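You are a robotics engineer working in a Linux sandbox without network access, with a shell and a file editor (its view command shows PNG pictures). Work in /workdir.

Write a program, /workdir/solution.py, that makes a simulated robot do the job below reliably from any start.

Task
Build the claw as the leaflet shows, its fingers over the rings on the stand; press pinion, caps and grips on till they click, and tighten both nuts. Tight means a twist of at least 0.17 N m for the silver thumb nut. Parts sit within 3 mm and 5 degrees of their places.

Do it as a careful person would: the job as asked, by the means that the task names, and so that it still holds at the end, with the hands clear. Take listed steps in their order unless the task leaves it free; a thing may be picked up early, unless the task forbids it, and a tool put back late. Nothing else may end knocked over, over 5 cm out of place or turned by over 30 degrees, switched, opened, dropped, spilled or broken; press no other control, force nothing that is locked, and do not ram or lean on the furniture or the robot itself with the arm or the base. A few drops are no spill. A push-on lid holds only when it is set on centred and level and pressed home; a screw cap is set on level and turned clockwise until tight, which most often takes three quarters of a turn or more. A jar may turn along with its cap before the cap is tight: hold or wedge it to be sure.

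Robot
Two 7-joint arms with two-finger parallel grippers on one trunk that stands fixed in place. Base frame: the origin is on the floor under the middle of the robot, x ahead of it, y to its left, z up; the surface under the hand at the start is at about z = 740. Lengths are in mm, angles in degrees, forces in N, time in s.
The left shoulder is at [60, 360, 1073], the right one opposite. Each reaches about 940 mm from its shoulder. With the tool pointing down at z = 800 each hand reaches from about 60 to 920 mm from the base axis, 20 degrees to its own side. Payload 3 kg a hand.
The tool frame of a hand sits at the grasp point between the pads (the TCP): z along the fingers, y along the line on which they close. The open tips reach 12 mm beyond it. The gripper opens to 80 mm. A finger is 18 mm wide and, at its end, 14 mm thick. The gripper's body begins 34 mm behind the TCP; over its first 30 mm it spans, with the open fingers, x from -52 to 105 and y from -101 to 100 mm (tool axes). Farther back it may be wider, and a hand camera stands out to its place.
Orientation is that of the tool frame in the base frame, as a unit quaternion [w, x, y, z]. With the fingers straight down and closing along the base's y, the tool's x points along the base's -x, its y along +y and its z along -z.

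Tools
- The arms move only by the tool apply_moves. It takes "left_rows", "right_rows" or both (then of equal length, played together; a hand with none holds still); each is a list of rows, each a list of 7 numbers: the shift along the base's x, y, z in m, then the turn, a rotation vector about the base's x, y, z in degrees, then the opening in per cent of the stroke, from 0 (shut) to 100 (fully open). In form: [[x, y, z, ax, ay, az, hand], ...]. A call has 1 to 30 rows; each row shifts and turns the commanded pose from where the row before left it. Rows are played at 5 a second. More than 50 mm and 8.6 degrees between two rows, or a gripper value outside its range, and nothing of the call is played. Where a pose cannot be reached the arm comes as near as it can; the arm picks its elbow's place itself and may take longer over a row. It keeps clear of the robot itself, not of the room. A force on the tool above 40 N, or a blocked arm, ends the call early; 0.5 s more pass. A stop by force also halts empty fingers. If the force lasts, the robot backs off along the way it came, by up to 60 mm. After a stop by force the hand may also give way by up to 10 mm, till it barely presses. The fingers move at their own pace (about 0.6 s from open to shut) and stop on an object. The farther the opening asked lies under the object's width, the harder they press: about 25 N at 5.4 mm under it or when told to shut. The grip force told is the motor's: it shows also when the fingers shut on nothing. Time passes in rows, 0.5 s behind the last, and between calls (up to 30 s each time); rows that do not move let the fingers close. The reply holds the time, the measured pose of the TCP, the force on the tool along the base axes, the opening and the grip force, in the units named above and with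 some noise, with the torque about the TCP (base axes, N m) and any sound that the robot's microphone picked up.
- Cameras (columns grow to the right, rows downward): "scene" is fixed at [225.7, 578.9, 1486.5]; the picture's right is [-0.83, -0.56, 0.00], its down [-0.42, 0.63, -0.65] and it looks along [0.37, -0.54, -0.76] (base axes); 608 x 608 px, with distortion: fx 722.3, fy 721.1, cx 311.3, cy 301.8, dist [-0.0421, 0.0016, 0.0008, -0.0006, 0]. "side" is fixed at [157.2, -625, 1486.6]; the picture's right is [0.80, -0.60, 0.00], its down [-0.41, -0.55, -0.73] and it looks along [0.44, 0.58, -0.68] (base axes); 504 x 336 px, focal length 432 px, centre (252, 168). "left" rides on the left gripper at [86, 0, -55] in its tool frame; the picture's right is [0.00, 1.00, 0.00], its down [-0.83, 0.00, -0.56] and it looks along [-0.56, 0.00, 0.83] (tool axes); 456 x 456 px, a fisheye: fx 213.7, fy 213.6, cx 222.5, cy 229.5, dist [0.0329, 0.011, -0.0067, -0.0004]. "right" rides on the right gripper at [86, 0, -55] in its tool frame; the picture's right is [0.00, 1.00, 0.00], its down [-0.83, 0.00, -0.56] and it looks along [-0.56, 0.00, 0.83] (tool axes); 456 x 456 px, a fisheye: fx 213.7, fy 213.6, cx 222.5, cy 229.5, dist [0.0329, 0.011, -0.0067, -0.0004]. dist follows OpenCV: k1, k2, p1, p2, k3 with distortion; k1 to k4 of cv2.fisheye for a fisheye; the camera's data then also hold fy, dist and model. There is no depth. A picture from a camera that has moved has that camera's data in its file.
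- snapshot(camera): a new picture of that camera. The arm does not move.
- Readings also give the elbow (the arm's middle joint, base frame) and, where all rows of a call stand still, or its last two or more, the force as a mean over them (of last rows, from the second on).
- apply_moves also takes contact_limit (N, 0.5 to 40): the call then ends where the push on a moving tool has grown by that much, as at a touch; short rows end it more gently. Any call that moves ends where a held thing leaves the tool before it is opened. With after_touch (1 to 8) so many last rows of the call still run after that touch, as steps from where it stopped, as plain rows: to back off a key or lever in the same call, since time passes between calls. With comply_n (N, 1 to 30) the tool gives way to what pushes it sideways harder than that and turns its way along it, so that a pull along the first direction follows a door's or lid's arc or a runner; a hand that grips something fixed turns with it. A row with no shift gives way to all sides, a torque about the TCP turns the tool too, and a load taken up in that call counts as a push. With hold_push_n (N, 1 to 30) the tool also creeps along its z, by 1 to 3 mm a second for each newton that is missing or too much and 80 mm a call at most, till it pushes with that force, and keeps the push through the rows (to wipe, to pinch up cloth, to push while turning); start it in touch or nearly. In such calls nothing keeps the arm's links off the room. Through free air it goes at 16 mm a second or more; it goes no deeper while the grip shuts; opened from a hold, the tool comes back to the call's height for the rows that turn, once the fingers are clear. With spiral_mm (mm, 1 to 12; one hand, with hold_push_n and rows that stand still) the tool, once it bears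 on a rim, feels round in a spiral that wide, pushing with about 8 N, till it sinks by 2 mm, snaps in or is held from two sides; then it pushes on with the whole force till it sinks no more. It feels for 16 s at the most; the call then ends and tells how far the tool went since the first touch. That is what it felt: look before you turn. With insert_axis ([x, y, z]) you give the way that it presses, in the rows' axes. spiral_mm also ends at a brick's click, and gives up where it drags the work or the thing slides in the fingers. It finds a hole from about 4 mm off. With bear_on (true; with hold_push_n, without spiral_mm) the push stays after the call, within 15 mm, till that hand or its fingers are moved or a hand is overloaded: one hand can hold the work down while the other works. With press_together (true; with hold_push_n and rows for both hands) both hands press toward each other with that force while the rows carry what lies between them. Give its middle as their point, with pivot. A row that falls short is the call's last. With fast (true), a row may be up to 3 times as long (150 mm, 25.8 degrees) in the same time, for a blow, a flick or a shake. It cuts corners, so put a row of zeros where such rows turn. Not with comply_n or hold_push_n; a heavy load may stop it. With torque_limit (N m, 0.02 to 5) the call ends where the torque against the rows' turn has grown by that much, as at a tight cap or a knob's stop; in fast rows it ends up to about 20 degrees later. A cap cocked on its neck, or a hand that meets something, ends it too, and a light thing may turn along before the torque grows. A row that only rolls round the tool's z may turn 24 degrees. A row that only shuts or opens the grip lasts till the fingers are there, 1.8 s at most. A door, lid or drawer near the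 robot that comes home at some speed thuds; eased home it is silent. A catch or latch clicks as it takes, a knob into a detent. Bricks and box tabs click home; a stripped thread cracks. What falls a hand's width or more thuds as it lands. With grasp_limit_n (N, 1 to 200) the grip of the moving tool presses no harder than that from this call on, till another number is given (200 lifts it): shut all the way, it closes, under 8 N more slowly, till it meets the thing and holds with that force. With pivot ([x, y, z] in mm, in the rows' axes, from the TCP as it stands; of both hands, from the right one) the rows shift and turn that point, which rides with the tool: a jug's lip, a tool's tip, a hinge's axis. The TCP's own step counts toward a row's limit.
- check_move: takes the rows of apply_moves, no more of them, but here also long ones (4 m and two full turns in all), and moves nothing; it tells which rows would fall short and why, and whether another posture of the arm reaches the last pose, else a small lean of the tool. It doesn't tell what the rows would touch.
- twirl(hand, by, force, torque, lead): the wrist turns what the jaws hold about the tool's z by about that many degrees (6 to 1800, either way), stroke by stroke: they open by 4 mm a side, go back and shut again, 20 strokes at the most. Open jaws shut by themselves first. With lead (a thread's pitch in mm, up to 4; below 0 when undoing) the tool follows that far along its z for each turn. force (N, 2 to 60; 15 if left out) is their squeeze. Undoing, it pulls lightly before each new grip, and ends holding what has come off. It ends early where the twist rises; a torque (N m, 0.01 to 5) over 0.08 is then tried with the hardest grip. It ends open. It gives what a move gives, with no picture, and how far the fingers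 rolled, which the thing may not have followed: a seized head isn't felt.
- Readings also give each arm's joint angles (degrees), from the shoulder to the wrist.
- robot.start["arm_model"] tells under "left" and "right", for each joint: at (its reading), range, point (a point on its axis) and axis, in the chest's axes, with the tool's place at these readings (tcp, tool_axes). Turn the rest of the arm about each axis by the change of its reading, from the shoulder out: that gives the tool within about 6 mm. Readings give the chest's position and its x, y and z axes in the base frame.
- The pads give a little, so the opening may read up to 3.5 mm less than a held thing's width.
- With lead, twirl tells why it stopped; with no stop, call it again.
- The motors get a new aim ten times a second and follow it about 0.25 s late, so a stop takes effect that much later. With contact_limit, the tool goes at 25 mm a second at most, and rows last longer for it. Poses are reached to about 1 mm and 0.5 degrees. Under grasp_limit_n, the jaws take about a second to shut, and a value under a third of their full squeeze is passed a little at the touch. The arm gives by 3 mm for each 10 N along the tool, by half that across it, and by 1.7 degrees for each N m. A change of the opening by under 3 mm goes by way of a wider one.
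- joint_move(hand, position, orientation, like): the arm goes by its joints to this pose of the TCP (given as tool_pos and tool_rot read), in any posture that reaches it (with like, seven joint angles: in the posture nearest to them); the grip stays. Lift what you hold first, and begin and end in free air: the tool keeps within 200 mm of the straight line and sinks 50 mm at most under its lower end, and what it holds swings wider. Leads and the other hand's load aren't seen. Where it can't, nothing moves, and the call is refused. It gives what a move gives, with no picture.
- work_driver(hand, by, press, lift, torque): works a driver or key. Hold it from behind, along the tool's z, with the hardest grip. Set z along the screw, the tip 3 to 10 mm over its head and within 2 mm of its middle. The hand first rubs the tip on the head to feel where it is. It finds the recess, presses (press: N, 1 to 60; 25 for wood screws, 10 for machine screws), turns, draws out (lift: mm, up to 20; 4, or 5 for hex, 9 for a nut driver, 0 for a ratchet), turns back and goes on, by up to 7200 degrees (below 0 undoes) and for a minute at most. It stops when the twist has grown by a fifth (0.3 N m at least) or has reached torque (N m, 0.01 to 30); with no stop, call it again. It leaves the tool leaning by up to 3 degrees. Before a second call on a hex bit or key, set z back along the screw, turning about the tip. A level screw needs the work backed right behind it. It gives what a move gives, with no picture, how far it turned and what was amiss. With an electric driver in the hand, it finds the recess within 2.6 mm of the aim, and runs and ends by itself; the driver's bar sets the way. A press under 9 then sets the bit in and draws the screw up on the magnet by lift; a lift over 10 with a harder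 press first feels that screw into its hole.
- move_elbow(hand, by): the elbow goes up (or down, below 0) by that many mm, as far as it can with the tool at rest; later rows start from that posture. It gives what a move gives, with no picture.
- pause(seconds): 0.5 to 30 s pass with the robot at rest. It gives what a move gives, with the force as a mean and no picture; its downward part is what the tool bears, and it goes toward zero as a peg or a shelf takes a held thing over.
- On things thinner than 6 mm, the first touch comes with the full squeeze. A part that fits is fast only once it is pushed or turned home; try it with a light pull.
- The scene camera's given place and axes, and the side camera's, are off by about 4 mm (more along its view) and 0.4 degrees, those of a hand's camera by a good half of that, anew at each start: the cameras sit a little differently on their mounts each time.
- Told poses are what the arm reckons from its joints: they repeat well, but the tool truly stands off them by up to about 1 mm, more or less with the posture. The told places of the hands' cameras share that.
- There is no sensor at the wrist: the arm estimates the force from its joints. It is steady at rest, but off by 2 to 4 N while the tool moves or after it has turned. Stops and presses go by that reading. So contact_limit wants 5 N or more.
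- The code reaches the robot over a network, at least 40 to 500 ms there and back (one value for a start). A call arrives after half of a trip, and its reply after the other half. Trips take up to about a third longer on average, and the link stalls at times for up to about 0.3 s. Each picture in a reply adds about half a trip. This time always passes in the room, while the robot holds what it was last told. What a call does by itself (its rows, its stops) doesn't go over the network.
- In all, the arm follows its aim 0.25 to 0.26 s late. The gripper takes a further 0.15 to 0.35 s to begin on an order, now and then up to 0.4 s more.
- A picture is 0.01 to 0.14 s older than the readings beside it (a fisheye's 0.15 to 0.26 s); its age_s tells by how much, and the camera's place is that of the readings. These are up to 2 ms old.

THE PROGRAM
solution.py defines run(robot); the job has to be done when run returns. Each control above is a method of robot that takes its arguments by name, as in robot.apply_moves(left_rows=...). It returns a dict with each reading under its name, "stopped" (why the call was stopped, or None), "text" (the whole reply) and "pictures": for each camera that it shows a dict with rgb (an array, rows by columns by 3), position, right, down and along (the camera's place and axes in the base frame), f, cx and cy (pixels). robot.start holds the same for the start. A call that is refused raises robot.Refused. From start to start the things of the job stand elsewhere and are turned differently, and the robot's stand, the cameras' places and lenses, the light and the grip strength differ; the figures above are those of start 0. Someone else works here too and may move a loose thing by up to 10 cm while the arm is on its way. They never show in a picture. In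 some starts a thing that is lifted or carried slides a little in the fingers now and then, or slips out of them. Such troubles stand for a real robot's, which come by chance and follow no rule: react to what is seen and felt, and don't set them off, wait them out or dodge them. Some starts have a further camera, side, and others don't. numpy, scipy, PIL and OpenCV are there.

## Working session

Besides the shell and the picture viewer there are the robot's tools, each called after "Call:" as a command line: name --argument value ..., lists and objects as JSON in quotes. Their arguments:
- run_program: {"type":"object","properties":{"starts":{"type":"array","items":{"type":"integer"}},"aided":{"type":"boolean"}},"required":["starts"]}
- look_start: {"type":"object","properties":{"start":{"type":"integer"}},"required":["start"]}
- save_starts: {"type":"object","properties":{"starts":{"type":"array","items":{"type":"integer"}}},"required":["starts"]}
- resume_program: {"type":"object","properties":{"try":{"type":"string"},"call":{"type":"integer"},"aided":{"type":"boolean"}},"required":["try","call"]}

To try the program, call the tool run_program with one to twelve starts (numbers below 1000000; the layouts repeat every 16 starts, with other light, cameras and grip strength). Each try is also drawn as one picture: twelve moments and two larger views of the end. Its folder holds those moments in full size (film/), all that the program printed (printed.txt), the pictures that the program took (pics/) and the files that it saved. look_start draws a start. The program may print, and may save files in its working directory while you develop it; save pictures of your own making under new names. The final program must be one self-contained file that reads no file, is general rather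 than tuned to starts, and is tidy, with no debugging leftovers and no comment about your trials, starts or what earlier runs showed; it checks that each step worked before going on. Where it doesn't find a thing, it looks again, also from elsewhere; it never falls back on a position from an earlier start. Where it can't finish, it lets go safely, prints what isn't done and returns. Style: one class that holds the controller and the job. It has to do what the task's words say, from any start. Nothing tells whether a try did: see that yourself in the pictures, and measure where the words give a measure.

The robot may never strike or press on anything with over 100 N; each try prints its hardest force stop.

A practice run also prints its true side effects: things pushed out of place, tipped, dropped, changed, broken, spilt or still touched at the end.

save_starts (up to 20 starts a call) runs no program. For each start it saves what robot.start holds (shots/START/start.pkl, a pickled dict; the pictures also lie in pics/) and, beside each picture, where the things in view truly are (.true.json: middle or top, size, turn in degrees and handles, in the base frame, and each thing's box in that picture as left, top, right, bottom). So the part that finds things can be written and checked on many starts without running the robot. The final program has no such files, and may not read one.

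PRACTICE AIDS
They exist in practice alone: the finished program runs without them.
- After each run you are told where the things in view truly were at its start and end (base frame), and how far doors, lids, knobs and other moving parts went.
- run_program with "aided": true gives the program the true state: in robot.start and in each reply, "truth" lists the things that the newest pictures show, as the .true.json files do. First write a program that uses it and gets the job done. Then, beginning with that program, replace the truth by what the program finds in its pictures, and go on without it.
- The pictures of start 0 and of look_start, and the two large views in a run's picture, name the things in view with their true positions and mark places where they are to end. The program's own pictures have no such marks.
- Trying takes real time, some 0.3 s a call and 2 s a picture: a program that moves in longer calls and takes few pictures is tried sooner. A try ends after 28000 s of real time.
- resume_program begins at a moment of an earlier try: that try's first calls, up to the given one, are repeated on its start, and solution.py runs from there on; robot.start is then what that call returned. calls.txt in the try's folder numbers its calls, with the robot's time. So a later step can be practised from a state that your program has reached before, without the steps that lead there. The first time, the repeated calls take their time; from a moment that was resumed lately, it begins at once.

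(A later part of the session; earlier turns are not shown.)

```bash
cd /workdir && sed -n 1,520p solution.py
```

```text
"""Builds the claw kit on its stand in the order of the leaflet.

Every thing is a small solid model whose edges are fitted to the hand cameras' pictures.
Lengths are in mm and angles in degrees; a pose is a 4 x 4 matrix.
"""
from collections import Counter
from contextlib import suppress
from functools import lru_cache
from itertools import chain, islice, product
from types import SimpleNamespace

import cv2
import numpy as np
from scipy import ndimage
from scipy.optimize import least_squares
from scipy.spatial import ConvexHull
from scipy.spatial.transform import Rotation


# ---------------------------------------------------------------- poses

def pose(x=0.0, y=0.0, z=0.0, yaw=0.0, pitch=0.0, roll=0.0):
    matrix = twist((x, y, z, 0, 0, yaw))
    return matrix @ twist((0, 0, 0, 0, pitch, 0)) @ twist((0, 0, 0, roll, 0, 0)) if pitch or roll else matrix


def twist(vector):
    """The pose of a shift and a rotation vector."""
    matrix = np.eye(4)
    matrix[:3, :3] = cv2.Rodrigues(np.radians(np.asarray(vector[3:], float)))[0]
    matrix[:3, 3] = vector[:3]
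    return matrix


def untwist(matrix):
    return np.r_[matrix[:3, 3], Rotation.from_matrix(matrix[:3, :3]).as_rotvec(degrees=True)]


def inverse(matrix):
    return np.linalg.inv(matrix)


def apply(matrix, points):
    return np.asarray(points, float) @ matrix[:3, :3].T + matrix[:3, 3]


def distance(matrix, other):
    return np.linalg.norm((matrix - other)[:3, 3])


def heading(matrix):
    return np.degrees(np.arctan2(matrix[1, 0], matrix[0, 0]))


def lean(matrix):
    return np.degrees(np.arccos(np.clip(matrix[2, 2], -1, 1)))


def wrap(angle, period=360.0):
    return (angle + period / 2) % period - period / 2


def unit(vectors):
    return vectors / (np.linalg.norm(vectors, axis=-1, keepdims=True) + 1e-12)


def polar(radius, angle):
    angle = np.radians(angle)
    return np.stack([radius * np.cos(angle), radius * np.sin(angle)], -1)


# ---------------------------------------------------------------- solid models

def arc(x, y, radius, start=0, stop=360):
    count = int(abs(stop - start) / 7.5) + 1
    return polar(radius, np.linspace(start, stop, count, endpoint=stop - start != 360)) + (x, y)


def box(x0, x1, y0, y1, radius=0.0):
    if not radius:
        return np.array([(x1, y1), (x0, y1), (x0, y0), (x1, y0)], float)
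    corners = box(x0 + radius, x1 - radius, y0 + radius, y1 - radius)
    return np.vstack([arc(x, y, radius, 90 * i, 90 * i + 90) for i, (x, y) in enumerate(corners)])


def teeth(radius, angles):
    """The outline of gear teeth of module 2 on this pitch radius."""
    flank = [(-2.3, -1.6), (0, -1.4), (1.9, -0.5), (1.9, 0.5), (0, 1.4), (-2.3, 1.6)]
    return np.array([polar(radius + out, angle + np.degrees(side / (radius + out)))
                     for angle in angles for out, side in flank])


def along(line, step, closed=True):
    """Evenly spread points of a polyline, and its direction at each."""
    line = np.vstack([line, line[:1]]) if closed else np.asarray(line, float)
    sides = np.diff(line, axis=0)
    ends = np.r_[0, np.cumsum(np.linalg.norm(sides, axis=1))]
    count = max(int(ends[-1] / step), 12)
    at = (np.arange(count) + 0.5) * ends[-1] / count
    side = np.searchsorted(ends, at) - 1
    return line[side] + unit(sides)[side] * (at - ends[side])[:, None], unit(sides)[side]


def level(points, z):
    return np.c_[points, np.full(len(points), float(z))]


def prism(outline, low, high, top=1.0, foot=1.0, side=1.0):
    """An upright prism; top, foot and side say how far its edges are trusted in a picture."""
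    return SimpleNamespace(outline=outline, low=low, high=high, top=top, foot=foot, side=side)


def mark(line, z, facing=1, ink=0, closed=True):
    """A line on a level face: the rim of a hole or a label, or a light (1) or dark (-1) stroke."""
    return SimpleNamespace(line=line, z=z, facing=facing, ink=ink, closed=closed)


def solid(prisms, marks=(), step=1.0, cell=0.25):
    """Samples the edges of a model and rasters its footprints."""
    rows = []
    for body in prisms:
        body.points, direction = along(body.outline, step)
        body.normals = direction[:, ::-1] * (1, -1)
        for z, facing, weight in ((body.high, 1, body.top), (body.low, -1, body.foot)):
            if weight:
                rest = np.tile([facing, body.high - body.low, weight, 0], (len(direction), 1))
                rows.append(np.c_[level(body.points, z), level(direction, 0), level(body.normals, 0), rest])
        body.cell, body.corner = cell, body.outline.min(0) - 10
        cells = (body.outline - body.corner) / cell
        inside = np.zeros(tuple((cells.max(0) + 10 / cell).astype(int)), np.uint8)
        cv2.fillPoly(inside, [np.round(cells[:, ::-1] * 16).astype(np.int32)], 1, shift=4)
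        body.depth = (ndimage.distance_transform_edt(inside) - ndimage.distance_transform_edt(1 - inside)) * cell
    for item in marks:
        points, direction = along(item.line, step, item.closed)
        rest = np.tile([0, 0, 0, item.facing, 0, 3 if item.ink else 1, item.ink], (len(points), 1))
        rows.append(np.c_[level(points, item.z), level(direction, 0), rest])
    rows = np.vstack(rows)
    centre = np.average([np.r_[np.argwhere(body.depth > 0).mean(0) * cell + body.corner, (body.low + body.high) / 2]
                         for body in prisms], 0, [(body.depth > 0).sum() * (body.high - body.low) for body in prisms])
    return SimpleNamespace(prisms=prisms, cell=cell, step=step, points=rows[:, :3], tangents=rows[:, 3:6],
                           normals=rows[:, 6:9], facing=rows[:, 9], wall=rows[:, 10], weight=rows[:, 11],
                           ink=rows[:, 12], centre=centre)


def surface(shape, count):
    """About so many points spread over the faces of a shape, and the normal at each."""
    rows = []
    for body in shape.prisms:
        flat = np.argwhere(body.depth[::4, ::4] > 0) * 4 * shape.cell + body.corner
        rows += [np.c_[level(flat, z), level(0 * flat, up)] for z, up in ((body.high, 1), (body.low, -1))]
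        rim, direction = along(body.outline, 4 * shape.cell)
        rows += [np.c_[level(rim, z), level(direction[:, ::-1] * (1, -1), 0)]
                 for z in np.arange(body.low + 0.5, body.high, 4 * shape.cell)]
    rows = np.vstack(rows)
    chosen, apart = [], np.full(len(rows), np.inf)
    for _ in range(count):
        chosen.append(rows[apart.argmax()])
        apart = np.minimum(apart, np.linalg.norm((rows - chosen[-1]) * (1, 1, 1, 3, 3, 3), axis=1))
    return np.hsplit(np.array(chosen), 2)


def rests(shape, rolls, two_faced):
    """The poses in which a shape lies still on level ground, its centre over the origin; upright first."""
    faces = ConvexHull(shape.points - shape.centre).equations
    feet = -faces[:, :3] * faces[:, 3:]
    stable = faces[((feet @ faces[:, :3].T + faces[:, 3]).max(1) < 0.02) & ~(two_faced & (faces[:, 2] > 0.9))]
    found = [pose(*-shape.centre[:2])]
    for x, y, z, depth in stable[np.argsort(-stable[:, 3])]:
        tip, way = np.degrees(np.arccos(np.clip(-z, -1, 1))), 0 if rolls else np.degrees(np.arctan2(y, x))
        rest = pose(z=-depth, yaw=way, pitch=tip) @ pose(yaw=-way) @ pose(*-shape.centre)
        sole = shape.points[(shape.points - shape.centre) @ (x, y, z) + depth > -0.03]
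        steady = np.ptp(sole, axis=0).max() > 3 and (abs(z) > 0.1 or sole[:, 2].max() > shape.centre[2] + 2.5)
        if -depth < 22 and steady and all(lean(rest @ inverse(other)) > 12 for other in found):
            found.append(rest)
    return found


def depth_in(body, points):
    """How far points lie within a prism's footprint; below 0 outside it."""
    cells = np.clip((points[..., :2] - body.corner) / body.cell + 0.5, 0, np.array(body.depth.shape) - 1).astype(int)
    return body.depth[cells[..., 0], cells[..., 1]]


def gap(points, things):
    """The least distance, up to 9 mm, from some points to things given as (shape, place); below 0 inside one."""
    least = 9.0
    for shape, place in things:
        local = (points - place[:3, 3]) @ place[:3, :3]
        for body in shape.prisms:
            apart = np.maximum(local[:, 2] - body.high, body.low - local[:, 2])
            near = apart < least
            if near.any():
                least = np.maximum(apart[near], -depth_in(body, local[near])).min(initial=least)
            if least < -3:
                return least
    return least


def covered(shape, points, eye, margin):
    """Which points the shape, grown by the margin, hides from the eye (all in the shape's frame)."""
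    rays = eye - points
    rise = np.where(np.abs(rays[:, 2]) < 1e-6, 1e-6, rays[:, 2])
    hidden = np.zeros(len(points), bool)
    for body in shape.prisms:
        ends = np.clip((np.array([[body.low - margin], [body.high + margin]]) - points[:, 2]) / rise, 0, 1)
        some = np.flatnonzero((ends[0] != ends[1]) & ~hidden)
        share = np.linspace(ends[0, some], ends[1, some], 14)
        hidden[some] = (depth_in(body, points[some] + share[..., None] * rays[some]) > -margin).any(0)
    return hidden


def edges_seen(shape, eye):
    """Points, directions, weights and inks of the edges that show from the eye (in the shape's frame)."""
    rays = eye - shape.points
    face = rays[:, 2] * shape.facing > 0
    slant = (unit(rays) * shape.normals).sum(1)
    wall = shape.wall * slant / np.linalg.norm(rays, axis=1)
    weight = shape.weight * (face | (slant > 0)) * np.where(face & (slant > 0), 0.5, 1)
    weight = weight * np.where((wall > 0.004) & (wall < 0.014), 0.3, 1)
    rows = [np.c_[shape.points, shape.tangents, weight, shape.ink][weight > 0]]
    for body in shape.prisms:
        if body.side:
            front = ((eye[:2] - body.points) * body.normals).sum(1) > 0
            heights = np.arange(body.low + 1, body.high - 0.9, shape.step)
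            for index in np.flatnonzero(front != np.roll(front, 1)):
                x, y = (body.points[index] + body.points[index - 1]) / 2
                rows.append(np.array([[x, y, z, 0, 0, 1, body.side, 0] for z in heights]))
    rows = np.vstack(rows)
    rows = rows[~covered(shape, rows[:, :3], eye, -2 * shape.cell)]
    return rows[:, :3], rows[:, 3:6], rows[:, 6], rows[:, 7]


# ---------------------------------------------------------------- the kit

STUDS = -34, 56


def holes(places, top, radius=2.75):
    return [mark(arc(x, y, radius), z, facing) for x, y in places for z, facing in ((top, 1), (0, -1))]


def capped(radius, height):
    return solid([prism(arc(0, 0, radius), 0, height - 1.3, top=0.6),
                  prism(arc(0, 0, radius - 1.3), height - 1.3, height, top=0.6, foot=0, side=0)],
                 [mark(arc(0, 0, 2.8), 0, -1)], step=0.7)


def finger(side):
    knee, tip = np.array([64.0, -12.1]), np.array([99.0, -26.9])
    corner = polar(7.04, 73.2)
    outline = np.vstack([arc(0, 0, 7, 79.3, 259.3), knee - corner, arc(*tip, 7, -112.9, 67.1), knee + corner])
    return solid([prism((outline * (1, side))[::side], 0, 8),
                  prism(arc(tip[0], tip[1] * side, 3), 8, 22.5, top=0.3, foot=0.3)],
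                 holes([(0, 0), (38, -7.2 * side)], 8))


def stand():
    deck = np.vstack([arc(80, 48, 10, 0, 90), [(-4, 58)], arc(-40, 40, 6, 108, 180), arc(-42, -3, 4, 180, 270),
                      [(-6.5, -7)], arc(-0.5, -52, 6, 180, 270), arc(80, -48, 10, 270, 360)])
    pivots = [(x, y * side, side) for x, y in ((0, 18.2), (38, 11)) for side in (1, -1)]
    prisms = [prism(deck, -4, -0.3, side=0), prism(box(-76, 166, -76, 76), -48, -35.3, side=0),
              prism(box(127, 153, -46, 46), -35, 7.7, side=0), prism(deck, -35, -4, 0, 0, 0),
              prism(box(-57.6, -11.6, -45.4, -19.4), -32, -16.5, 0, 0, 0)]
    prisms += [prism(arc(x, y, 2.5), 0, 9.4, 0, 0, 0) for x, y, _ in pivots]
    prisms += [prism(arc(x, 0, 2.5), 0, 22, 0, 0, 0) for x in STUDS]
    marks = [mark(polar(np.array([9, 56]), 35 * side) + (x, y), 0, ink=1, closed=False) for x, y, side in pivots]
    marks += [mark(arc(139.75, y, 9.95), 8.05, ink=-1) for y in (19.96, -19.96)]
    return solid(prisms, marks, step=3, cell=0.5)


def tray(*ribs):
    border = box(-123, 123, -109, 109, 8)
    rims = [box(-123, 123, y - 2, y + 2) for y in (-107, 107)] + [box(x - 2, x + 2, -109, 109) for x in (-121, 121)]
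    prisms = [prism(border, 0, 4, top=0, side=0)] + [prism(rim, 0, 7.9, 0, 0, 0) for rim in rims]
    prisms += [prism(box(x - 2.5, x + 2.5, -80, -25), 4, 12, 0, 0, 0) for x in ribs]
    return solid(prisms, [mark(border, 7.5)], step=6, cell=0.5)


PIN = prism(arc(50, 0, 2.5), 8, 23.5, top=0.2, foot=0.2, side=0.5)
SHAPES = {
    'servo': solid([prism(box(-20, 20, -10, 10), 0, 30), prism(box(-27, 27, -9, 9), 20.5, 22.5, foot=0.3, side=0),
                    prism(arc(10, 0, 2.9), 30, 36, 0.5, 0.5, 0.5), prism(box(-38, -27, -4, 4), 19, 23, 0, 0, 0)],
                   [mark(box(-17.2, -3.8, -8.7, 8.7), 30.3)]),
    'arm': solid([prism(np.vstack([[(14.07, 6.5)], teeth(18, range(45, 326, 20)), [(14.07, -6.5)],
                                   arc(50, 0, 6.5, -90, 90)]), 0, 8, foot=0.5, side=0), PIN], holes([(0, 0)], 8)),
    'pinion': solid([prism(teeth(10, range(0, 360, 36)), 0, 8, side=0.3), prism(arc(0, 0, 6.8), 8, 15.7, foot=0)],
                    [mark(arc(0, 0, 3), 0, -1)], step=0.7),
    'link': solid([prism(np.vstack([arc(0, 0, 6.5, 90, 270), arc(50, 0, 6.5, -90, 90)]), 0, 8), PIN],
                  holes([(0, 0)], 8)),
    'spacer': solid([prism(arc(0, 0, 6), 0, 10)], holes([(0, 0)], 10), step=0.7),
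    'cover': solid([prism(box(-56, 56, -23, 23), 0, 5, side=0)], holes([(-45, 0), (45, 0)], 5), step=1.5),
    'nut': solid([prism(arc(0, 0, 11.7), 5, 13), prism(arc(0, 0, 5), 0, 5, 0, 0.3, 0)], holes([(0, 0)], 13, 2.6)),
    'left finger': finger(1),
    'right finger': finger(-1),
    'cap': capped(6.5, 11.9),
    'grip': capped(8.5, 18.9),
    'stand': stand(),
    'dark tray': tray(),
    'blue tray': tray(14.6, 70.6),
    'sheet': solid([prism(box(0, 200, -210, 210), -1, 0, foot=0, side=0)], step=4, cell=1),
    'easel': solid([prism(np.array([(-4, 0), (240, 0), (131, 265)], float), -209.5, 209.5)], step=20, cell=1),
    'wall': solid([prism(box(0, 1200, -400, 0), 0, 900)], step=100, cell=1),
}

# Redness, blueness and lightness beside the table's wood, and how far each may stray; a second pair is for glare.
WHITE = (-0.1, 0.15, 0.35), (0.06, 0.07, 0.25)
ORANGE = (0.41, -0.3, -0.08), (0.1, 0.14, 0.4)
COLOURS = {
    'servo': ((-0.31, 0.58, -0.3), (0.11, 0.09, 0.4), (-0.18, 0.4, -0.12), (0.045, 0.07, 0.4)),
    'link': ((-0.7, 0.16, -0.15), (0.16, 0.09, 0.4)),
    'pinion': ((0.62, 0.2, -0.3), (0.2, 0.12, 0.4)), 'spacer': ((0.06, -0.2, -0.25), (0.09, 0.2, 0.45)),
    'cover': ((0.08, -0.62, -0.03), (0.1, 0.2, 0.4)), 'grip': ((-0.12, 0.27, -0.68), (0.07, 0.08, 0.18)),
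    'arm': WHITE, 'nut': WHITE, 'cap': WHITE, 'left finger': ORANGE, 'right finger': ORANGE,
    'stand': ((-0.14, 0.23, -0.08), (0.06, 0.07, 0.22)), 'dark tray': ((-0.12, 0.24, -0.5), (0.06, 0.08, 0.2)),
    'blue tray': ((-0.32, 0.39, -0.14), (0.08, 0.09, 0.35)), 'wood': ((0.01, -0.02, 0), (0.06, 0.1, 0.3)),
}
# The turn after which a part looks the same again.
PERIODS = dict.fromkeys(SHAPES, 360) | {'cover': 180, 'pinion': 36, 'spacer': 0, 'nut': 0, 'cap': 0, 'grip': 0}


def hold(x, y, width, low, high, yaw=0.0, cost=0.0, roll=0.0):
    """A spot for the jaws on a part, between two heights; yaw None is round, and cost None not good for fitting."""
    return SimpleNamespace(x=x, y=y, width=width, low=low, high=high, yaw=yaw, cost=cost, roll=roll)


def face_hold(height, x=0.0, y=0.0):
    """A spot for the jaws on the foot and the top of a part that lies on its side."""
    return hold(x, y, height, 0, height, 0, None, 90)


def finger_holds(side):
    return ([hold(x, -0.189 * x * side, 14, 1.3, 8, -10.7 * side, cost)
             for x, cost in ((50, 0), (58, 1), (42, 2), (30, None), (18, None), (6, None))]
            + [hold(x, (15 - 0.423 * x) * side, 14, 1.3, 8, -22.9 * side, None) for x in (76, 90)]
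            + [hold(99, -26.9 * side, 6, low, 23, None, None) for low in (10, 17, 22)]
            + [face_hold(8, x, -0.189 * x * side) for x in (56, 24)])


PIN_HOLD = hold(50, 0, 5, 10, 24, None, None)
HOLDS = {
    'servo': [hold(15.5, 0, 20, 21, 30)] + [hold(x, 0, 20, 16, 30, 0, None) for x in (0, -8, 8, -15, 15)]
    + [hold(10, 0, 6, 31.3, 36, None, None), hold(0, 0, 41, 1.3, 12, 90, None), face_hold(30, -7)],
    'arm': [hold(x, 0, 13, 1.3, 8, 0, cost) for x, cost in ((31, 0), (37, 2), (44, 5))]
    + [hold(0, 0, 40, 1.3, 8, yaw, None) for yaw in (-5, 15, -25)] + [hold(18.35, 0, 76.3, 1.3, 8, 90, None), PIN_HOLD],
    'link': [hold(x, 0, 13, 1.3, 8, 0, abs(x - 36) / 5) for x in (36, 30, 42, 24, 16, 8)]
    + [hold(25, 0, 63, 1.3, 8, 90, None), PIN_HOLD, face_hold(8, 25), face_hold(8, 8)],
    'cover': [hold(x, 0, 46, -0.8, 5, 0, abs(x) / 4 if abs(x) < 20 else None) for x in range(-36, 37, 12)],
    'left finger': finger_holds(1), 'right finger': finger_holds(-1),
    'pinion': [hold(0, 0, 14, 9.2, 16, None), hold(0, 0, 24, 1.3, 8, None, None), face_hold(16)],
    'spacer': [hold(0, 0, 12, 1.5, 10, None), face_hold(10)],
    'nut': [hold(0, 0, 24, 4.5, 13, None), face_hold(13)],
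    'cap': [hold(0, 0, 13, 2.5, 11.5, None), face_hold(12)],
    'grip': [hold(0, 0, 17, 4.7, 19, None), face_hold(19)],
}
# Parts that may lie on either face, and parts whose outline is much the same however they lie.
TWO_FACED, PLAIN = ('spacer', 'cover'), ('servo', 'spacer', 'cap', 'grip')
RESTS = {kind: rests(SHAPES[kind], PERIODS[kind] < 180, kind in TWO_FACED) for kind in HOLDS}
# How far above its place a part meets what it goes on.
ENTRIES = {'servo': 15, 'arm': 9.5, 'pinion': 8, 'link': 9.5, 'spacer': 22, 'cover': 12, 'nut': 7,
           'left finger': 16, 'right finger': 16, 'cap': 8, 'grip': 15}
BARS, FINGERS = ('arm', 'link'), ('left finger', 'right finger')
RIDERS = FINGERS + ('cap', 'grip')
# How far a part that is in place may shift, rise and turn, and the parts whose play moves the place of another.
PLAY = {'servo': (0.2, 0, 0.6), 'arm': (0.15, 0, 4), 'pinion': (0.3, 0, 4), 'link': (0.15, 0, 4),
        'spacer': (0.5, 0, 0), 'cover': (0.5, 0, 0.5), 'nut': (0.2, 2, 0), 'left finger': (1, 0, 1.5),
        'right finger': (1, 0, 1.5), 'cap': (0.5, 0, 0), 'grip': (1, 0, 0)}
SUPPORTS = {'arm': ('arm',), 'pinion': ('servo', 'arm'), 'cap': FINGERS, 'grip': FINGERS}
PRESSED = 'pinion', 'cap', 'grip'
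# How far above its place a part is let go: the jaws have no room beside a spacer there, and a nut meets its thread.
RELEASES = dict.fromkeys(HOLDS, 0) | {'spacer': 8.2, 'nut': 5}
# Where a part that does not go on is tried next: ahead of the aim, beside it, and turned by so many of its steps.
FEELS = [(0, 0, 0), (0.9, 0, 1), (-0.9, 0, -1), (0, 0.9, -0.5), (0, -0.9, 0.5), (1.8, 0, 0), (-1.8, 0, 0)]
TURNS = {'pinion': 6, 'arm': 1.5}

# The leaflet's steps: each part and its place on the stand.
LEAFLET = [('servo', pose(-34.6, -32.4, -31)), ('arm', pose(0, 18.2, 0, 35)), ('arm', pose(0, -18.2, 0, -35)),
           ('pinion', pose(-24.6, -32.4, 0, 12)), ('link', pose(38, 11, 0, 35)), ('link', pose(38, -11, 0, -35)),
           ('spacer', pose(56, 0, 0)), ('spacer', pose(-34, 0, 0)), ('cover', pose(11, 0, 10)),
           ('nut', pose(-34, 0, 15)), ('nut', pose(56, 0, 15)),
           ('left finger', pose(40.96, 46.88, 8)), ('right finger', pose(40.96, -46.88, 8)),
           ('cap', pose(78.96, 39.68, 16)), ('cap', pose(78.96, -39.68, 16)),
           ('cap', pose(40.96, 46.88, 16)), ('cap', pose(40.96, -46.88, 16)),
           ('grip', pose(139.96, 19.98, 16)), ('grip', pose(139.96, -19.98, 16))]


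def side_of(seat):
    return np.sign(seat[1, 3])


def leeway(part, reach):
    """Places that a part on the stand may have: as the claw swings by up to this angle, and higher till it is fast."""
    angles, places = swing(part) + np.arange(-reach, reach + 0.1, 5 / 7), [part.seat]
    if part.kind in RIDERS:
        line = 35 * side_of(part.seat)
        places = [pose(*polar(50, line + angle) - polar(50, line)) @ part.seat for angle in angles]
    elif part.kind in BARS + ('pinion',):
        places = [part.seat @ pose(yaw=angle) for angle in angles]
    return [pose(z=z) @ place for place in places for z in range(1 if part.fast else ENTRIES[part.kind] - 1)]


def swing(part):
    """The angle by which a part has turned off its seat; of one that rides on an arm and a link, theirs."""
    if part.kind not in RIDERS:
        return heading(inverse(part.seat) @ part.place)
    line = 35 * side_of(part.seat)
    x, y = polar(50, line) + (part.place - part.seat)[:2, 3]
    return np.degrees(np.arctan2(y, x)) - line


def astray(part, due):
    """How far a riding part is off its seat, or the pin of an arm or link off the swing that is due."""
    return distance(part.place, part.seat) if part.kind in RIDERS else 50 * np.radians(abs(swing(part) - due))


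# ---------------------------------------------------------------- pictures

def project(lens, points):
    """Pixels of points given in the axes of a hand's fisheye camera."""
    aside = np.hypot(points[..., 0], points[..., 1]) + 1e-9
    angle = np.arctan2(aside, points[..., 2])
    scale = angle * np.polyval(np.r_[lens['dist'][::-1], 1], np.minimum(angle * angle, 2.5)) / aside
    return points[..., :2] * scale[..., None] * (lens['f'], lens['fy']) + (lens['cx'], lens['cy'])


def pixels(view, points):
    return project(view.lens, apply(inverse(view.camera), points))


def sample(image, places, mode=cv2.INTER_LINEAR):
    return cv2.remap(image, places.astype(np.float32), None, mode, borderMode=cv2.BORDER_REPLICATE)


def in_sight(view, points):
    """Which points lie in the picture and are not behind the hand itself."""
    places = pixels(view, points)
    size = np.array(view.rgb.shape[1::-1])
    good = ((places > 5) & (places < size - 6)).all(-1)
    good &= np.linalg.norm(places - (view.lens['cx'], view.lens['cy']), axis=-1) < 1.1 * view.lens['f']
    eye = apply(inverse(view.tool), view.camera[:3, 3])
    rays = apply(inverse(view.tool), points) - eye + 1e-9
    half = view.width / 2
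    blocks = [((-30, -105, -120), (21, 105, -31))]
    for side in (1, -1):
        blocks += [((-9.6, side * (half - 0.3), -5), (9.6, side * (half + 15), 11.8)),
                   ((-11.5, side * (half + 7), -14), (11.5, side * (half + 23), -3.5)),
                   ((-11.5, side * (half + 12), -35), (11.5, side * (half + 28), -13))]
    for corners in blocks:
        first, second = ((np.array(corner) - eye) / rays for corner in corners)
        enter, leave = np.minimum(first, second).max(-1), np.maximum(first, second).min(-1)
        good &= (enter > leave) | (enter > 1) | (leave < 0)
    return good


def outline(view, shape, place, others=()):
    """The edges of a shape at this place that the view shows; others are (shape, place) that may hide them."""
    eye = view.camera[:3, 3]
    points, tangents, weight, ink = edges_seen(shape, apply(inverse(place), eye))
    world = apply(place, points)
    good = in_sight(view, world)
    for other, there in others:
        good &= ~covered(other, apply(inverse(there), world), apply(inverse(there), eye), 1.0)
    at = pixels(view, world[good])
    ahead = unit(pixels(view, apply(place, points[good] + 0.1 * tangents[good])) - at)
    return SimpleNamespace(view=view, points=points[good], at=at, across=ahead[:, ::-1] * (1, -1),
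                           weight=weight[good], ink=ink[good])


def grain(image, floor):
    """Edge direction at each pixel as a doubled angle, of length near 1 wherever the edge is distinct."""
    image = cv2.GaussianBlur(np.log(image + 20), (0, 0), 0.7)
    gx, gy = (cv2.Scharr(image, cv2.CV_32F, *order, scale=1 / 32) for order in ((1, 0), (0, 1)))
    xx, yy, xy = (gx * gx).mean(2), (gy * gy).mean(2), (gx * gy).mean(2)
    power = xx + yy + 1e-12
    return np.dstack([xx - yy, 2 * xy]) / (power + floor * np.sqrt(power))[..., None]


def doubled(normals):
    return np.stack([normals[:, 0] ** 2 - normals[:, 1] ** 2, 2 * normals[:, 0] * normals[:, 1]], -1)


def agreement(views, shape, place, shifts=np.zeros((1, 3)), others=()):
    """How well the pictures' edges follow the shape's, from 0 to 1, for each of these shifts of its place."""
    total, weight = np.zeros(len(shifts)), 5.0
    for view in views:
        seen = outline(view, shape, place, others)
        if len(seen.at):
            world = apply(place, seen.points)
            slopes = np.stack([pixels(view, world + axis) - seen.at for axis in np.eye(3)])
            field = sample(view.grain, seen.at + np.tensordot(shifts, slopes, 1))
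            total += np.tensordot(field, doubled(seen.across) * seen.weight[:, None], 2)
            weight += seen.weight.sum()
    return total / weight


def search(views, shape, places, shifts, others=()):
    """The best shift of each of these places as (agreement, place), the best first."""
    found = []
    for place in places:
        scores = agreement(views, shape, place, shifts, others)
        found.append((scores.max(), pose(*shifts[scores.argmax()]) @ place))
    return sorted(found, key=lambda item: -item[0])


def lattice(reach, step, first=(1, 0, 0), second=(0, 1, 0)):
    ticks = np.arange(-int(reach / step), int(reach / step) + 1) * step
    return (ticks[:, None, None] * np.array(first) + ticks[:, None] * np.array(second)).reshape(-1, 3)


def snap_to_edges(seen, reach):
    """Moves each outline point across its edge to the nearest clear step or stroke in the picture."""
    steps = np.arange(-reach - 4, reach + 4.01, 0.25)
    profile = sample(seen.view.rgb, seen.at[:, None] + seen.across[:, None] * steps[:, None], cv2.INTER_CUBIC)
    slope = 4 * np.sqrt((ndimage.gaussian_filter1d(profile, 2, axis=1, order=1) ** 2).mean(2))
    bend = -20 * ndimage.gaussian_filter1d(profile.mean(2), 4.5, axis=1, order=2, mode='nearest', truncate=6)
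    answer = np.where(seen.ink[:, None] == 0, slope, bend * seen.ink[:, None])[:, 15:-15]
    steps, middle = steps[16:-16], answer[:, 1:-1]
    peaks = (middle > answer[:, :-2]) & (middle >= answer[:, 2:]) & (middle > 0)
    best = (peaks * middle * np.exp(-0.8 * (steps / reach) ** 2)).argmax(1)
    rows = np.arange(len(best))
    before, peak, after = (answer[rows, best + i] for i in range(3))
```

```bash
cd /workdir && sed -n 521,960p solution.py
```

```text
    offset = steps[best] + np.clip(0.125 * (before - after) / (before - 2 * peak + after - 1e-9), -0.25, 0.25)
    seen.at = seen.at + seen.across * offset[:, None]
    parallel = (sample(seen.view.grain, seen.at[None])[0] * doubled(seen.across)).sum(1)
    parallel = np.where(seen.ink == 0, np.clip(parallel * 1.5, 0, 1), 1)
    faint = np.clip(profile.mean((1, 2)) / 20 - 1.5, 1, 4)
    seen.trust = peaks[rows, best] * parallel * peak ** 2 / (peak ** 2 + faint ** 2)


def refine(views, shape, place, slack, others=(), prior=None, frame=None):
    """Fits a shape to the pictures' edges, straying from the prior by about the slack (in the frame's six axes).

    Returns the place and the share of the outline that lies on an edge.
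    """
    prior = place if prior is None else prior
    state = untwist(inverse(prior) @ place)
    local = np.eye(4) if frame is None else inverse(frame) @ prior
    strays = np.array([untwist(local @ twist(axis) @ inverse(local)) for axis in np.eye(6)]) / np.maximum(slack, 1e-3)
    stiffness, share = strays @ strays.T, 0.0
    for reach in (3, 2, 1.5, 1.25):
        found = [outline(view, shape, prior @ twist(state), others) for view in views]
        found = [seen for seen in found if len(seen.at)]
        if not found:
            break
        for seen in found:
            snap_to_edges(seen, reach)

        def misses(trial):
            return np.concatenate([((pixels(seen.view, apply(prior @ twist(trial), seen.points)) - seen.at)
                                    * seen.across).sum(1) for seen in found])

        weight = np.concatenate([seen.weight for seen in found])
        trust = weight * np.concatenate([seen.trust for seen in found])
        miss = misses(state)
        slopes = np.stack([(misses(state + 0.01 * axis) - miss) / 0.01 for axis in np.eye(6)], 1)
        for _ in range(5):
            pull = slopes.T * trust / (1 + (miss / (0.3 * reach)) ** 2) / 0.5 ** 2
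            step = -np.linalg.solve(pull @ slopes + stiffness, pull @ miss + stiffness @ state)
            state, miss = state + step, miss + slopes @ step
        share = (trust * np.exp(-(miss / 0.8) ** 2)).sum() / (weight.sum() + 3)
    return prior @ twist(state), share


def fit_held(view, kind, held):
    """The place in the tool of a part that was gripped so, and the share of its outline that lies on an edge."""
    shape, place, jaw_plane = SHAPES[kind], view.tool @ held, view.tool[:3, ::2].T
    if kind == 'pinion':
        place = search([view], shape, [place @ pose(yaw=yaw) for yaw in range(-8, 9)], lattice(0, 1))[0][1]
    if PERIODS[kind] < 180:
        seen, share = refine([view], shape, place, (0.2, 0.2, 0.5, 0.3, 0.3, kind == 'pinion'))
        return inverse(view.tool) @ seen, share
    slack = 0.2 if kind == 'servo' else 0.6, 0.3, 0.3, 0.3, 0.3, 1
    seen, share = refine([view], shape, place, slack, frame=view.tool)
    tipped = [view.tool @ pose(z=8, pitch=pitch) @ pose(z=-8) @ held for pitch in range(-8, 9)]
    start = search([view], shape, tipped, lattice(3.5, 0.5, *jaw_plane))[0][1]
    slid, better = refine([view], shape, start, (2, 0.3, 2, 0.3, 3, 1), prior=place, frame=view.tool)
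    if better > share + 0.04:
        seen, share = slid, better
    return inverse(view.tool) @ seen, share


def pad_edges(width):
    """Points on the edges of the dark jaw pads (tool axes), and a step off the pad from each."""
    points, outward = [], []
    for side in (1, -1):
        for start, end, off in (((9, 9, -2.5), (9, 9, 8.5), (0, 1, 0)), ((6, 8, -4.5), (-7, 8, -4.5), (0, 1, 0)),
                                ((9, 1, 10.6), (9, 7.5, 10.6), (0, 0, 1)),
                                ((-8.3, 1.5, -4.5), (-8.3, 6.5, -4.5), (-1, 0, 0))):
            points.append((np.linspace(start, end, 12) + (0.3, width / 2, -1.5)) * (1, side, 1))
            outward.append(np.tile(np.multiply(off, (1, side, 1)), (12, 1)))
    return np.array(points), np.array(outward)


def fit_mount(views, mount):
    """Shifts the camera's mount, and turns it about the tool's z, till the pads lie as in the pictures."""
    image = cv2.GaussianBlur(np.mean([view.rgb.mean(2) for view in views], 0), (0, 0), 0.6)
    points, outward = pad_edges(np.mean([view.width for view in views]))

    def moved(state):
        return pose(yaw=state[3]) @ mount @ pose(*state[:3])

    def places(state, where=points):
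        return project(views[0].lens, apply(inverse(moved(state)), where))

    state = np.zeros(4)
    across = unit(np.gradient(places(state), axis=1))[..., ::-1] * (1, -1)
    across *= np.sign((across * (places(state, points + outward) - places(state))).sum(-1, keepdims=True))
    across = across.reshape(-1, 2)
    shifts = np.mgrid[-7:7.1:0.5, -7:7.1:0.5, -12:12.1:1].reshape(3, -1).T
    at = project(views[0].lens, apply(inverse(mount), points.reshape(-1, 3)) - shifts[:, None])
    contrast = np.log((sample(image, at + 1.2 * across) + 10) / (sample(image, at - 1.2 * across) + 10))
    state[:3] = shifts[np.minimum(contrast, 0.6).sum(1).argmax()]
    steps = np.arange(-1.5, 1.51, 0.125)
    for _ in range(4):
        at = places(state).reshape(-1, 2)
        line = at[:, None] + across[:, None] * steps[:, None]
        rise = np.subtract(*(sample(image, line + half * across[:, None], cv2.INTER_CUBIC) for half in (0.5, -0.5)))
        top = np.maximum(rise - 0.75 * rise.max(1, keepdims=True), 0)
        offset = top @ steps / (top.sum(1) + 1e-6)
        weight = np.clip(rise.max(1) / 10, 0, 1) / np.sqrt(1 + (offset / 0.5) ** 2)
        slopes = np.stack([((places(state + 0.01 * axis).reshape(-1, 2) - at) * across).sum(1) / 0.01
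                           for axis in np.eye(4)], 1)
        state += np.linalg.lstsq(slopes * weight[:, None], offset * weight, rcond=None)[0]
    return moved(state)


def tune_mount(views, mount, stand):
    """Corrects the mount till all views put the stand in one level place; returns the mount and that place."""
    seen = []
    for view in views:
        place = search([view], SHAPES['stand'], [stand], lattice(6, 0.5))[0][1]
        seen.append(inverse(view.camera) @ refine([view], SHAPES['stand'], place, (3, 3, 3, 1, 1, 3))[0])

    def misses(state):
        apart = [untwist(inverse(stand @ pose(*state[6:])) @ view.tool @ twist(state[:6]) @ mount @ local)
                 for view, local in zip(views, seen)]
        return np.append(np.divide(apart, (0.15, 0.15, 0.3, 0.1, 0.1, 0.1)), state[:6] / (0.3, 0.3, 0.01, 1, 1, 0.01))

    state = least_squares(misses, np.zeros(10)).x
    return twist(state[:6]) @ mount, stand @ pose(*state[6:])


# ---------------------------------------------------------------- the table from above

TABLE = 740.0
DECK = TABLE + 48
CORNER = np.array([260, -624])
SIZE = (800, 1248)


def whiten(views):
    """Gives each view the gain that turns the table's wood to a grey of 1."""
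    for hand in {view.hand for view in views}:
        own = [view for view in views if view.hand == hand]
        colours = np.vstack([cv2.blur(view.rgb, (5, 5))[30:260:5, 120:340:5].reshape(-1, 3) for view in own]) + 1
        tints = np.log(colours[:, ::2] / colours[:, 1:2])
        warm = (tints[:, 0] - tints[:, 1] > 0.05) & (colours[:, 1] > 50)
        wood = np.median(colours[warm, 1]) * np.exp(np.insert(np.median(tints[warm], 0), 1, 0))
        for view in own:
            view.wood = wood


def from_above(views, heights):
    """The views blended on a surface, a pixel to the mm: its tints, and the grain of its edges."""
    ground = level(np.mgrid[3.5:SIZE[0]:8, 3.5:SIZE[1]:8].reshape(2, -1).T + CORNER, np.min(heights))
    ground = ground.reshape(SIZE[0] // 8, -1, 3)
    above = np.broadcast_to(np.float32(heights - np.min(heights)), SIZE)
    total = np.full(SIZE + (6,), 1e-12, np.float32) * np.float32((1, 1, 1, 0, 0, 1))
    for view in views:
        steep = unit(view.camera[:3, 3] - ground)[..., 2]
        steep *= (steep > 0.55) & ndimage.binary_erosion(in_sight(view, ground))
        for rows, columns in ndimage.find_objects(np.uint8(steep > 0)):
            fine = np.s_[8 * rows.start:8 * rows.stop, 8 * columns.start:8 * columns.stop]
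            low, high = (pixels(view, ground[rows, columns] + (0, 0, z)) for z in (0, 1))
            places, slopes, share = (cv2.resize(np.float32(item), None, fx=8, fy=8)
                                     for item in (low, high - low, steep[rows, columns] ** 14))
            image = sample(view.rgb, places + slopes * above[fine][..., None])
            layers = [image / np.float32(view.wood), grain(image, 0.02), np.ones_like(share)]
            total[fine] += np.dstack(layers) * share[..., None]
    total /= total[..., 5:]
    tints = tint(cv2.blur(total[..., :3], (3, 3)))
    tints[..., 2] -= lighting(tints)
    return SimpleNamespace(tints=tints, grain=total[..., 3:5] * np.float32((-1, 1)))


def lighting(tints):
    """The lightness of the wood round each pixel."""
    coarse = tints[4::8, 4::8]
    wood = np.float32((np.abs(coarse[..., :2]) < (0.05, 0.07)).all(-1) & coarse[..., :2].any(-1))
    light, weight = (cv2.GaussianBlur(layer, (0, 0), 6) for layer in (coarse[..., 2] * wood, wood))
    return cv2.resize(light / (weight + 1e-3), None, fx=8, fy=8)


def tint(colours):
    """Redness, blueness and lightness, as logarithms."""
    red, green, blue = np.moveaxis(np.log(np.maximum(colours, 0) + 0.08), -1, 0)
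    return np.stack([red - green, blue - green, (red + green + blue) / 3], -1)


def likeness(tints, kind):
    shades = np.float32(COLOURS[kind]).reshape(-1, 2, 3)
    return np.exp(-0.5 * np.min([(((tints - colour) / spread) ** 2).sum(-1) for colour, spread in shades], 0))


def nearest(views, point, count):
    """The views that show this point from closest by."""
    seeing = [view for view in views if in_sight(view, np.array([point]))[0]]
    return sorted(seeing, key=lambda view: np.linalg.norm(view.camera[:3, 3] - point))[:count]


def paint(canvas, polygon, value):
    cv2.fillPoly(canvas, [np.round((polygon[:, 1::-1] - CORNER[::-1]) * 16).astype(np.int32)], value, shift=4)


def best_rectangle(weights, length, width, yaws):
    """The place of the rectangle that holds most of the weights and has least of them round it."""
    small = cv2.resize(weights.astype(np.float32), None, fx=0.25, fy=0.25, interpolation=cv2.INTER_AREA)
    cells = level(np.mgrid[-45:46, -45:46].reshape(2, -1).T * 4, 0)
    found = []
    for yaw in yaws:
        outside = (np.abs(apply(pose(yaw=-yaw), cells)[:, :2]) - (length / 2, width / 2)).max(1)
        sums = cv2.filter2D(small, -1, ((outside < 0) * 2.0 - (outside < 12)).reshape(91, 91))
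        x, y = np.array(np.unravel_index(sums.argmax(), sums.shape)) * 4 + 1.5 + CORNER
        found.append((sums.max(), pose(x, y, TABLE, yaw)))
    return max(found, key=lambda item: item[0])[1]


def find_trays(views):
    """The two trays, as (shape, place)."""
    tints, trays = from_above(views, TABLE + 7).tints, []
    for kind in ('blue tray', 'dark tray'):
        place = best_rectangle(likeness(tints, kind), 246, 218, range(-90, 90, 3))
        close = nearest(views, place[:3, 3], 4)
        place = search(close, SHAPES[kind], [place @ pose(yaw=yaw) for yaw in (-1, 0, 1)], lattice(3, 1))[0][1]
        trays.append((SHAPES[kind], refine(close, SHAPES[kind], place, (3, 3, 0, 0, 0, 2))[0]))
    return trays


def find_stand(views, trays):
    """The place of the stand, and the share of its outline that was seen."""
    dark = likeness(from_above(views, DECK).tints, 'stand')
    for _, place in trays:
        paint(dark, apply(place, level(box(-140, 140, -125, 125), 0)), 0)
    middle = best_rectangle(dark, 150, 116, range(-45, 46, 3))
    close = nearest(views, middle[:3, 3], 3)
    places = [middle @ pose(yaw=yaw) @ pose(-13, 0, DECK - TABLE) for yaw in np.arange(-7.5, 8, 0.75)]
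    place = search(close, SHAPES['stand'], places, lattice(16, 1))[0][1]
    return refine(close, SHAPES['stand'], place, (3, 3, 0, 0, 0, 2))


def find_leaflet(views, stand):
    """The middle of the leaflet's foot, which is where the paper begins beyond the stand."""
    tints = from_above(views, TABLE).tints
    paper = np.minimum(tints[..., 2], 0.6) + 2 * np.minimum(tints[..., 1] - tints[..., 0], 0.15)
    grid = np.stack(np.meshgrid(np.arange(150, 330), np.arange(-380, 381, 4), [0], indexing='ij'), -1)[:, :, 0]
    found = []
    for yaw in np.arange(-12, 12.1, 0.5):
        frame = pose(*stand[:2, 3], TABLE, yaw)
        strip = sample(paper, (apply(frame, grid)[..., :2] - CORNER)[..., ::-1])
        rise = ndimage.uniform_filter1d(np.clip(strip[4:] - strip[:-4], -0.3, 0.3), 105, axis=1, mode='constant')
        row, column = np.unravel_index(rise.argmax(), rise.shape)
        found.append((rise.max(), frame @ pose(*grid[row + 2, column])))
    foot, slope = max(found, key=lambda item: item[0])[1], pose(pitch=-63)
    sheet = search(views, SHAPES['sheet'], [foot @ slope], lattice(10, 1))[0][1]
    sheet = refine(views, SHAPES['sheet'], sheet, (3, 3, 0, 0, 0, 1), frame=foot)[0]
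    return sheet @ inverse(slope)


def find_wall(views):
    """A place a little short of the wall on the right, where the wood turns grey, or of the end of what is seen."""
    blueness = from_above(views, TABLE).tints[200:600, :200, 1]
    fall = np.percentile(blueness[:, :-10] - blueness[:, 10:], 25, axis=0)
    return pose(0, CORNER[1] + 20 + (fall.argmax() if fall.max() > 0.05 else 0), TABLE)


def cells_of(points):
    return tuple(np.moveaxis(np.clip(points[..., :2] - CORNER + 0.5, 0, np.array(SIZE) - 1).astype(int), -1, 0))


def relief_of(things):
    """The heights of the table and of upright things on it."""
    relief = np.full(SIZE, TABLE, np.float32)
    tops = [apply(place, level(body.outline, body.high)) for shape, place in things for body in shape.prisms]
    for top in sorted(tops, key=lambda points: points[0, 2]):
        paint(relief, top, top[0, 2])
    return relief


def lyings(relief, kind, place):
    """The ways in which the part may lie here: flat on most of the ground under it, or over a step in it."""
    centre, points = apply(place, SHAPES[kind].centre), apply(place, SHAPES[kind].points)
    lifts, low = relief[cells_of(points)] - points[:, 2], points[:, 2].min()
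    ground = np.percentile(relief[cells_of(points[points[:, 2] < low + 1.5])], 50, method='nearest')
    found = [pose(z=ground - low) @ place]
    faces = ConvexHull(np.vstack([np.c_[(points - centre)[:, :2], lifts], (0, 0, lifts.min() - 50)])).equations
    faces = faces[faces[:, 2] > 0.75]
    for spot in ((0, 0), (3, 0), (-3, 0), (0, 3), (0, -3))[:5 * len(faces)]:
        x, y, z, offset = faces[((faces[:, :2] @ spot + faces[:, 3]) / faces[:, 2]).argmax()]
        tip = unit(np.array([-y, x, 0])) * np.degrees(np.arccos(min(z, 1)))
        lying = twist(np.r_[centre - (0, 0, offset / z), tip]) @ pose(*-centre) @ place
        if all(np.abs(untwist(inverse(other) @ lying)).max() > 1.5 for other in found):
            found.append(lying)
    return found


def inside_of(kind):
    """Points just under the top of a part's main body, beside the label if it has one."""
    body = SHAPES[kind].prisms[0]
    points = np.argwhere(body.depth[::6, ::6] > (0 if kind == 'pinion' else 2)) * 6 * SHAPES[kind].cell + body.corner
    return level(points[(points[:, 0] > -2) | (kind != 'servo')], body.high - 2)


@lru_cache
def core_of(kind):
    """Points just under the faces of a part."""
    points, normals = surface(SHAPES[kind], 90)
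    return points - 1.5 * normals


def colour_match(views, kind, place):
    """How much of the part's silhouette has the part's colour, from 0 to 1."""
    points = apply(place, inside_of(kind))
    likes = [likeness(tint(sample(view.rgb, pixels(view, points)[None])[0] / view.wood), kind)[in_sight(view, points)]
             for view in views]
    return np.mean(np.concatenate(likes + [[0]]) > 0.08)


def sightings(layer, kind, rest, allowed, count):
    """Places where the table, seen from above, shows the part's colour and its outline in this resting pose."""
    points, tangents, _, _ = edges_seen(SHAPES[kind], apply(inverse(rest), (0, 0, 1e4)))
    points, tangents, inner = apply(rest, points), tangents @ rest[:3, :3].T, apply(rest, inside_of(kind))
    height = 2 * round(np.percentile(points[:, 2], 60) / 2)
    some = np.flatnonzero(np.abs(points[:, 2] - height) < 5)
    some = some[::len(some) // 70 + 1]
    top = layer(height)
    grains, colour = top.grain.view(np.complex64)[..., 0], np.minimum(1.5 * likeness(top.tints, kind) ** 0.5, 1)
    radius = np.linalg.norm(points[:, :2], axis=1).max()
    period = max(PERIODS[kind], 1) if abs(rest[2, 2]) > 0.99 else 360
    yaws = np.arange(0, period, min(130 / radius, 9 if period > 36 else 4))
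    busy = np.abs(cv2.blur(np.abs(grains), (int(radius) + 8,) * 2))
    gate = (cv2.blur(colour, (11, 11)) * busy ** 0.5 * allowed).ravel()
    middles = np.flatnonzero(gate > 0.1)
    middles = np.sort(middles[np.argsort(-gate[middles])[:min(500000 // len(yaws), 30000)]])

    def under(image, offsets):
        return image.take(middles[:, None] + np.round(offsets[:, :2]).astype(int) @ (SIZE[1], 1), mode='clip')

    scores = []
    for yaw in yaws:
        wanted = doubled(apply(pose(yaw=yaw + 90), tangents[some])) @ (1, -1j)
        edges = (under(grains, apply(pose(yaw=yaw), points[some])) @ np.complex64(wanted / np.abs(wanted).sum())).real
        filled = under(colour, apply(pose(yaw=yaw), inner[::len(inner) // 24 + 1])).mean(1)
        scores.append((edges + (0.5 if kind == 'pinion' else 0.02)) * filled ** 2)
    scores, middles, places = np.array(scores), np.stack(np.unravel_index(middles, SIZE), -1) + CORNER, []
    while len(places) < count and scores.max(initial=0) > 0.05:
        turn, best = np.unravel_index(scores.argmax(), scores.shape)
        places.append(pose(*middles[best], 0, yaws[turn]) @ rest)
        scores[np.ix_(np.abs(wrap(yaws - yaws[turn], period)) < 90,
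                      np.linalg.norm(middles - middles[best], axis=1) < max(10, 0.7 * radius))] = 0
    return places


def fit_part(views, kind, rest, places, reach, others=()):
    """Fits a part within this reach of the best of some places, which may be tipped off its resting pose."""
    shape, fits = SHAPES[kind], []
    turn = 5 if PERIODS[kind] or abs(rest[2, 2]) < 0.99 else 0
    for place in places:
        tipped = lean(place @ inverse(rest)) > 1
        turns = [place @ pose(yaw=yaw) for yaw in (range(-18, 18, 3) if kind == 'pinion' else [0])]
        start = search(views, shape, turns, lattice(reach, 0.5), others)[0][1]
        slack = (3, 3, 0.5, 2, 2, turn) if tipped else (3, 3, 0, 0, 0, turn)
        fitted, share = refine(views, shape, start, slack, others, frame=pose(*apply(start, shape.centre)))
        turned = pose(yaw=heading(fitted @ inverse(place))) @ rest
        share *= (0.9 if tipped else 1) * (1.4 if kind == 'pinion' else 1)
        fits.append(SimpleNamespace(kind=kind, place=fitted, share=share, moves=0,
                                    rest=pose(*apply(fitted, shape.centre) - apply(turned, shape.centre)) @ turned))
    part = max(fits, key=lambda fit: fit.share)
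    part.score = part.share * colour_match(views, kind, part.place) ** 0.5 * (1 if lean(rest) < 0.01 else 0.8)
    return part


def fit_overturned(view, part):
    """The best fit of a part near its place, among all its resting poses."""
    shape, fits = SHAPES[part.kind], []
    foot = pose(*middle_of(part)[:2], apply(part.place, shape.points)[:, 2].min())
    yaws = np.arange(0, 360, 180 / np.ptp(shape.points, axis=0).max())
    for rest in RESTS[part.kind]:
        best = search([view], shape, [foot @ pose(yaw=yaw) @ rest for yaw in yaws], lattice(8, 1))[:3]
        fits += [fit_part([view], part.kind, place, [place], 1) for _, place in best]
    return max(fits, key=lambda fit: fit.share)


def shows_hole(view, part):
    """Whether a cap or grip has a dark spot where its closed top should be."""
    top = part.place @ pose(z=SHAPES[part.kind].prisms[-1].high)
    circles = apply(top, [level(arc(0, 0, radius), 0) for radius in (1.2, 4.3)])
    middle, ring = np.median(sample(view.rgb, pixels(view, circles)).mean(2), 1) + 3
    return unit(apply(inverse(top), view.camera[:3, 3]))[2] > 0.5 and middle < 0.8 * ring


def find_parts(views, relief, wanted, floor, upright=False):
    """All that may be a wanted part on ground of about this height; upright leaves out those that lie otherwise."""
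    layer = lru_cache(2)(lambda height: from_above(views, np.clip(relief, floor, floor + 4) + height))
    allowed, found = (relief >= floor) & (relief < floor + 12.3), []
    for kind, count in wanted.items():
        for rest in RESTS[kind][:1 if upright else None]:
            for place in sightings(layer, kind, rest, allowed, count + 4):
                close = nearest(views, apply(place, SHAPES[kind].centre) + (0, 0, floor), 4)
                close = [view for view in close if view.hand == close[0].hand]
                found.append(fit_part(close[:3], kind, place, lyings(relief, kind, place), 2.5))
    return found


def patches(view, kind, known):
    """A picture that is 1 in patches of the part's colour, -1 outside them, and 0 on the known things."""
    tints = tint(cv2.blur(view.rgb, (3, 3)) / view.wood)
    rivals = [likeness(tints, other) for other in COLOURS if COLOURS[other] != COLOURS[kind]]
    own = ndimage.binary_opening(likeness(tints, kind) > np.max(rivals, 0).clip(0.003))
    labels, _ = ndimage.label(ndimage.binary_closing(own, iterations=2))
    own = (np.bincount(labels.ravel()) < 4 * np.ptp(SHAPES[kind].points, axis=0).max() ** 2)[labels] & (labels > 0)
    image = np.float32(own)
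    if kind == 'servo':
        foot_or_label = likeness(tints, 'grip') + likeness(tints, 'dark tray') + likeness(tints, 'cap') > 0.2
        own = own | foot_or_label & (ndimage.distance_transform_edt(~own) < 25)
        image = np.maximum(image, np.float32(0.4 * own))
    for shape, place in known:
        for body, share in product(shape.prisms, (0, 0.5, 1)):
            rim = apply(place, level(body.outline, body.low + share * (body.high - body.low)))
            cv2.fillPoly(image, [np.int32(pixels(view, rim) + 0.5)], 0)
    return cv2.GaussianBlur(image - ~own, (0, 0), 1.5)


def wander(views, images, relief, shape, middles, random):
    """Poses of a shape's middle, the best first, that have wandered at random till the shape covers the patches."""
    points, normals = surface(shape, 90)

    def cover(middles, turns):
        axes = turns.transpose(0, 2, 1)
        world, facing = middles[:, None] + (points - shape.centre) @ axes, normals @ axes
        total = -np.clip(relief[cells_of(world)] - world[..., 2] - 1, 0, 8) / 4
        for view, image in zip(views, images):
            toward = facing @ unit(view.camera[:3, 3] - middles)[..., None]
            total += np.maximum(toward[..., 0], 0) * sample(image, pixels(view, world))
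        return total.mean(1)

    turns = Rotation.from_quat(random.normal(size=(len(middles), 4))).as_matrix()
    scores = cover(middles, turns)
    radii = np.sqrt(points.var(0).sum() - points.var(0))
    for step, count in np.geomspace((10, len(middles)), (0.7, 150), 300):
        shifts, spins = step * random.normal(size=(2, len(scores), 3)) * random.random((2, len(scores), 1))
        moved, turned = middles + shifts, turns @ Rotation.from_rotvec(spins / radii).as_matrix()
        tried = cover(moved, turned)
        better = (tried > scores) & (moved[:, 2] < DECK + 40)
        middles[better], turns[better], scores[better] = moved[better], turned[better], tried[better]
        middles, turns, scores = (item[np.argsort(-scores)[:int(count)]] for item in (middles, turns, scores))
    while True:
        best = scores.argmax()
        yield np.vstack([np.c_[turns[best], middles[best]], (0, 0, 0, 1)])
        scores[(np.linalg.norm(middles - middles[best], axis=1) < 6) & ((turns * turns[best]).sum((1, 2)) > 2.8)] -= 9
```

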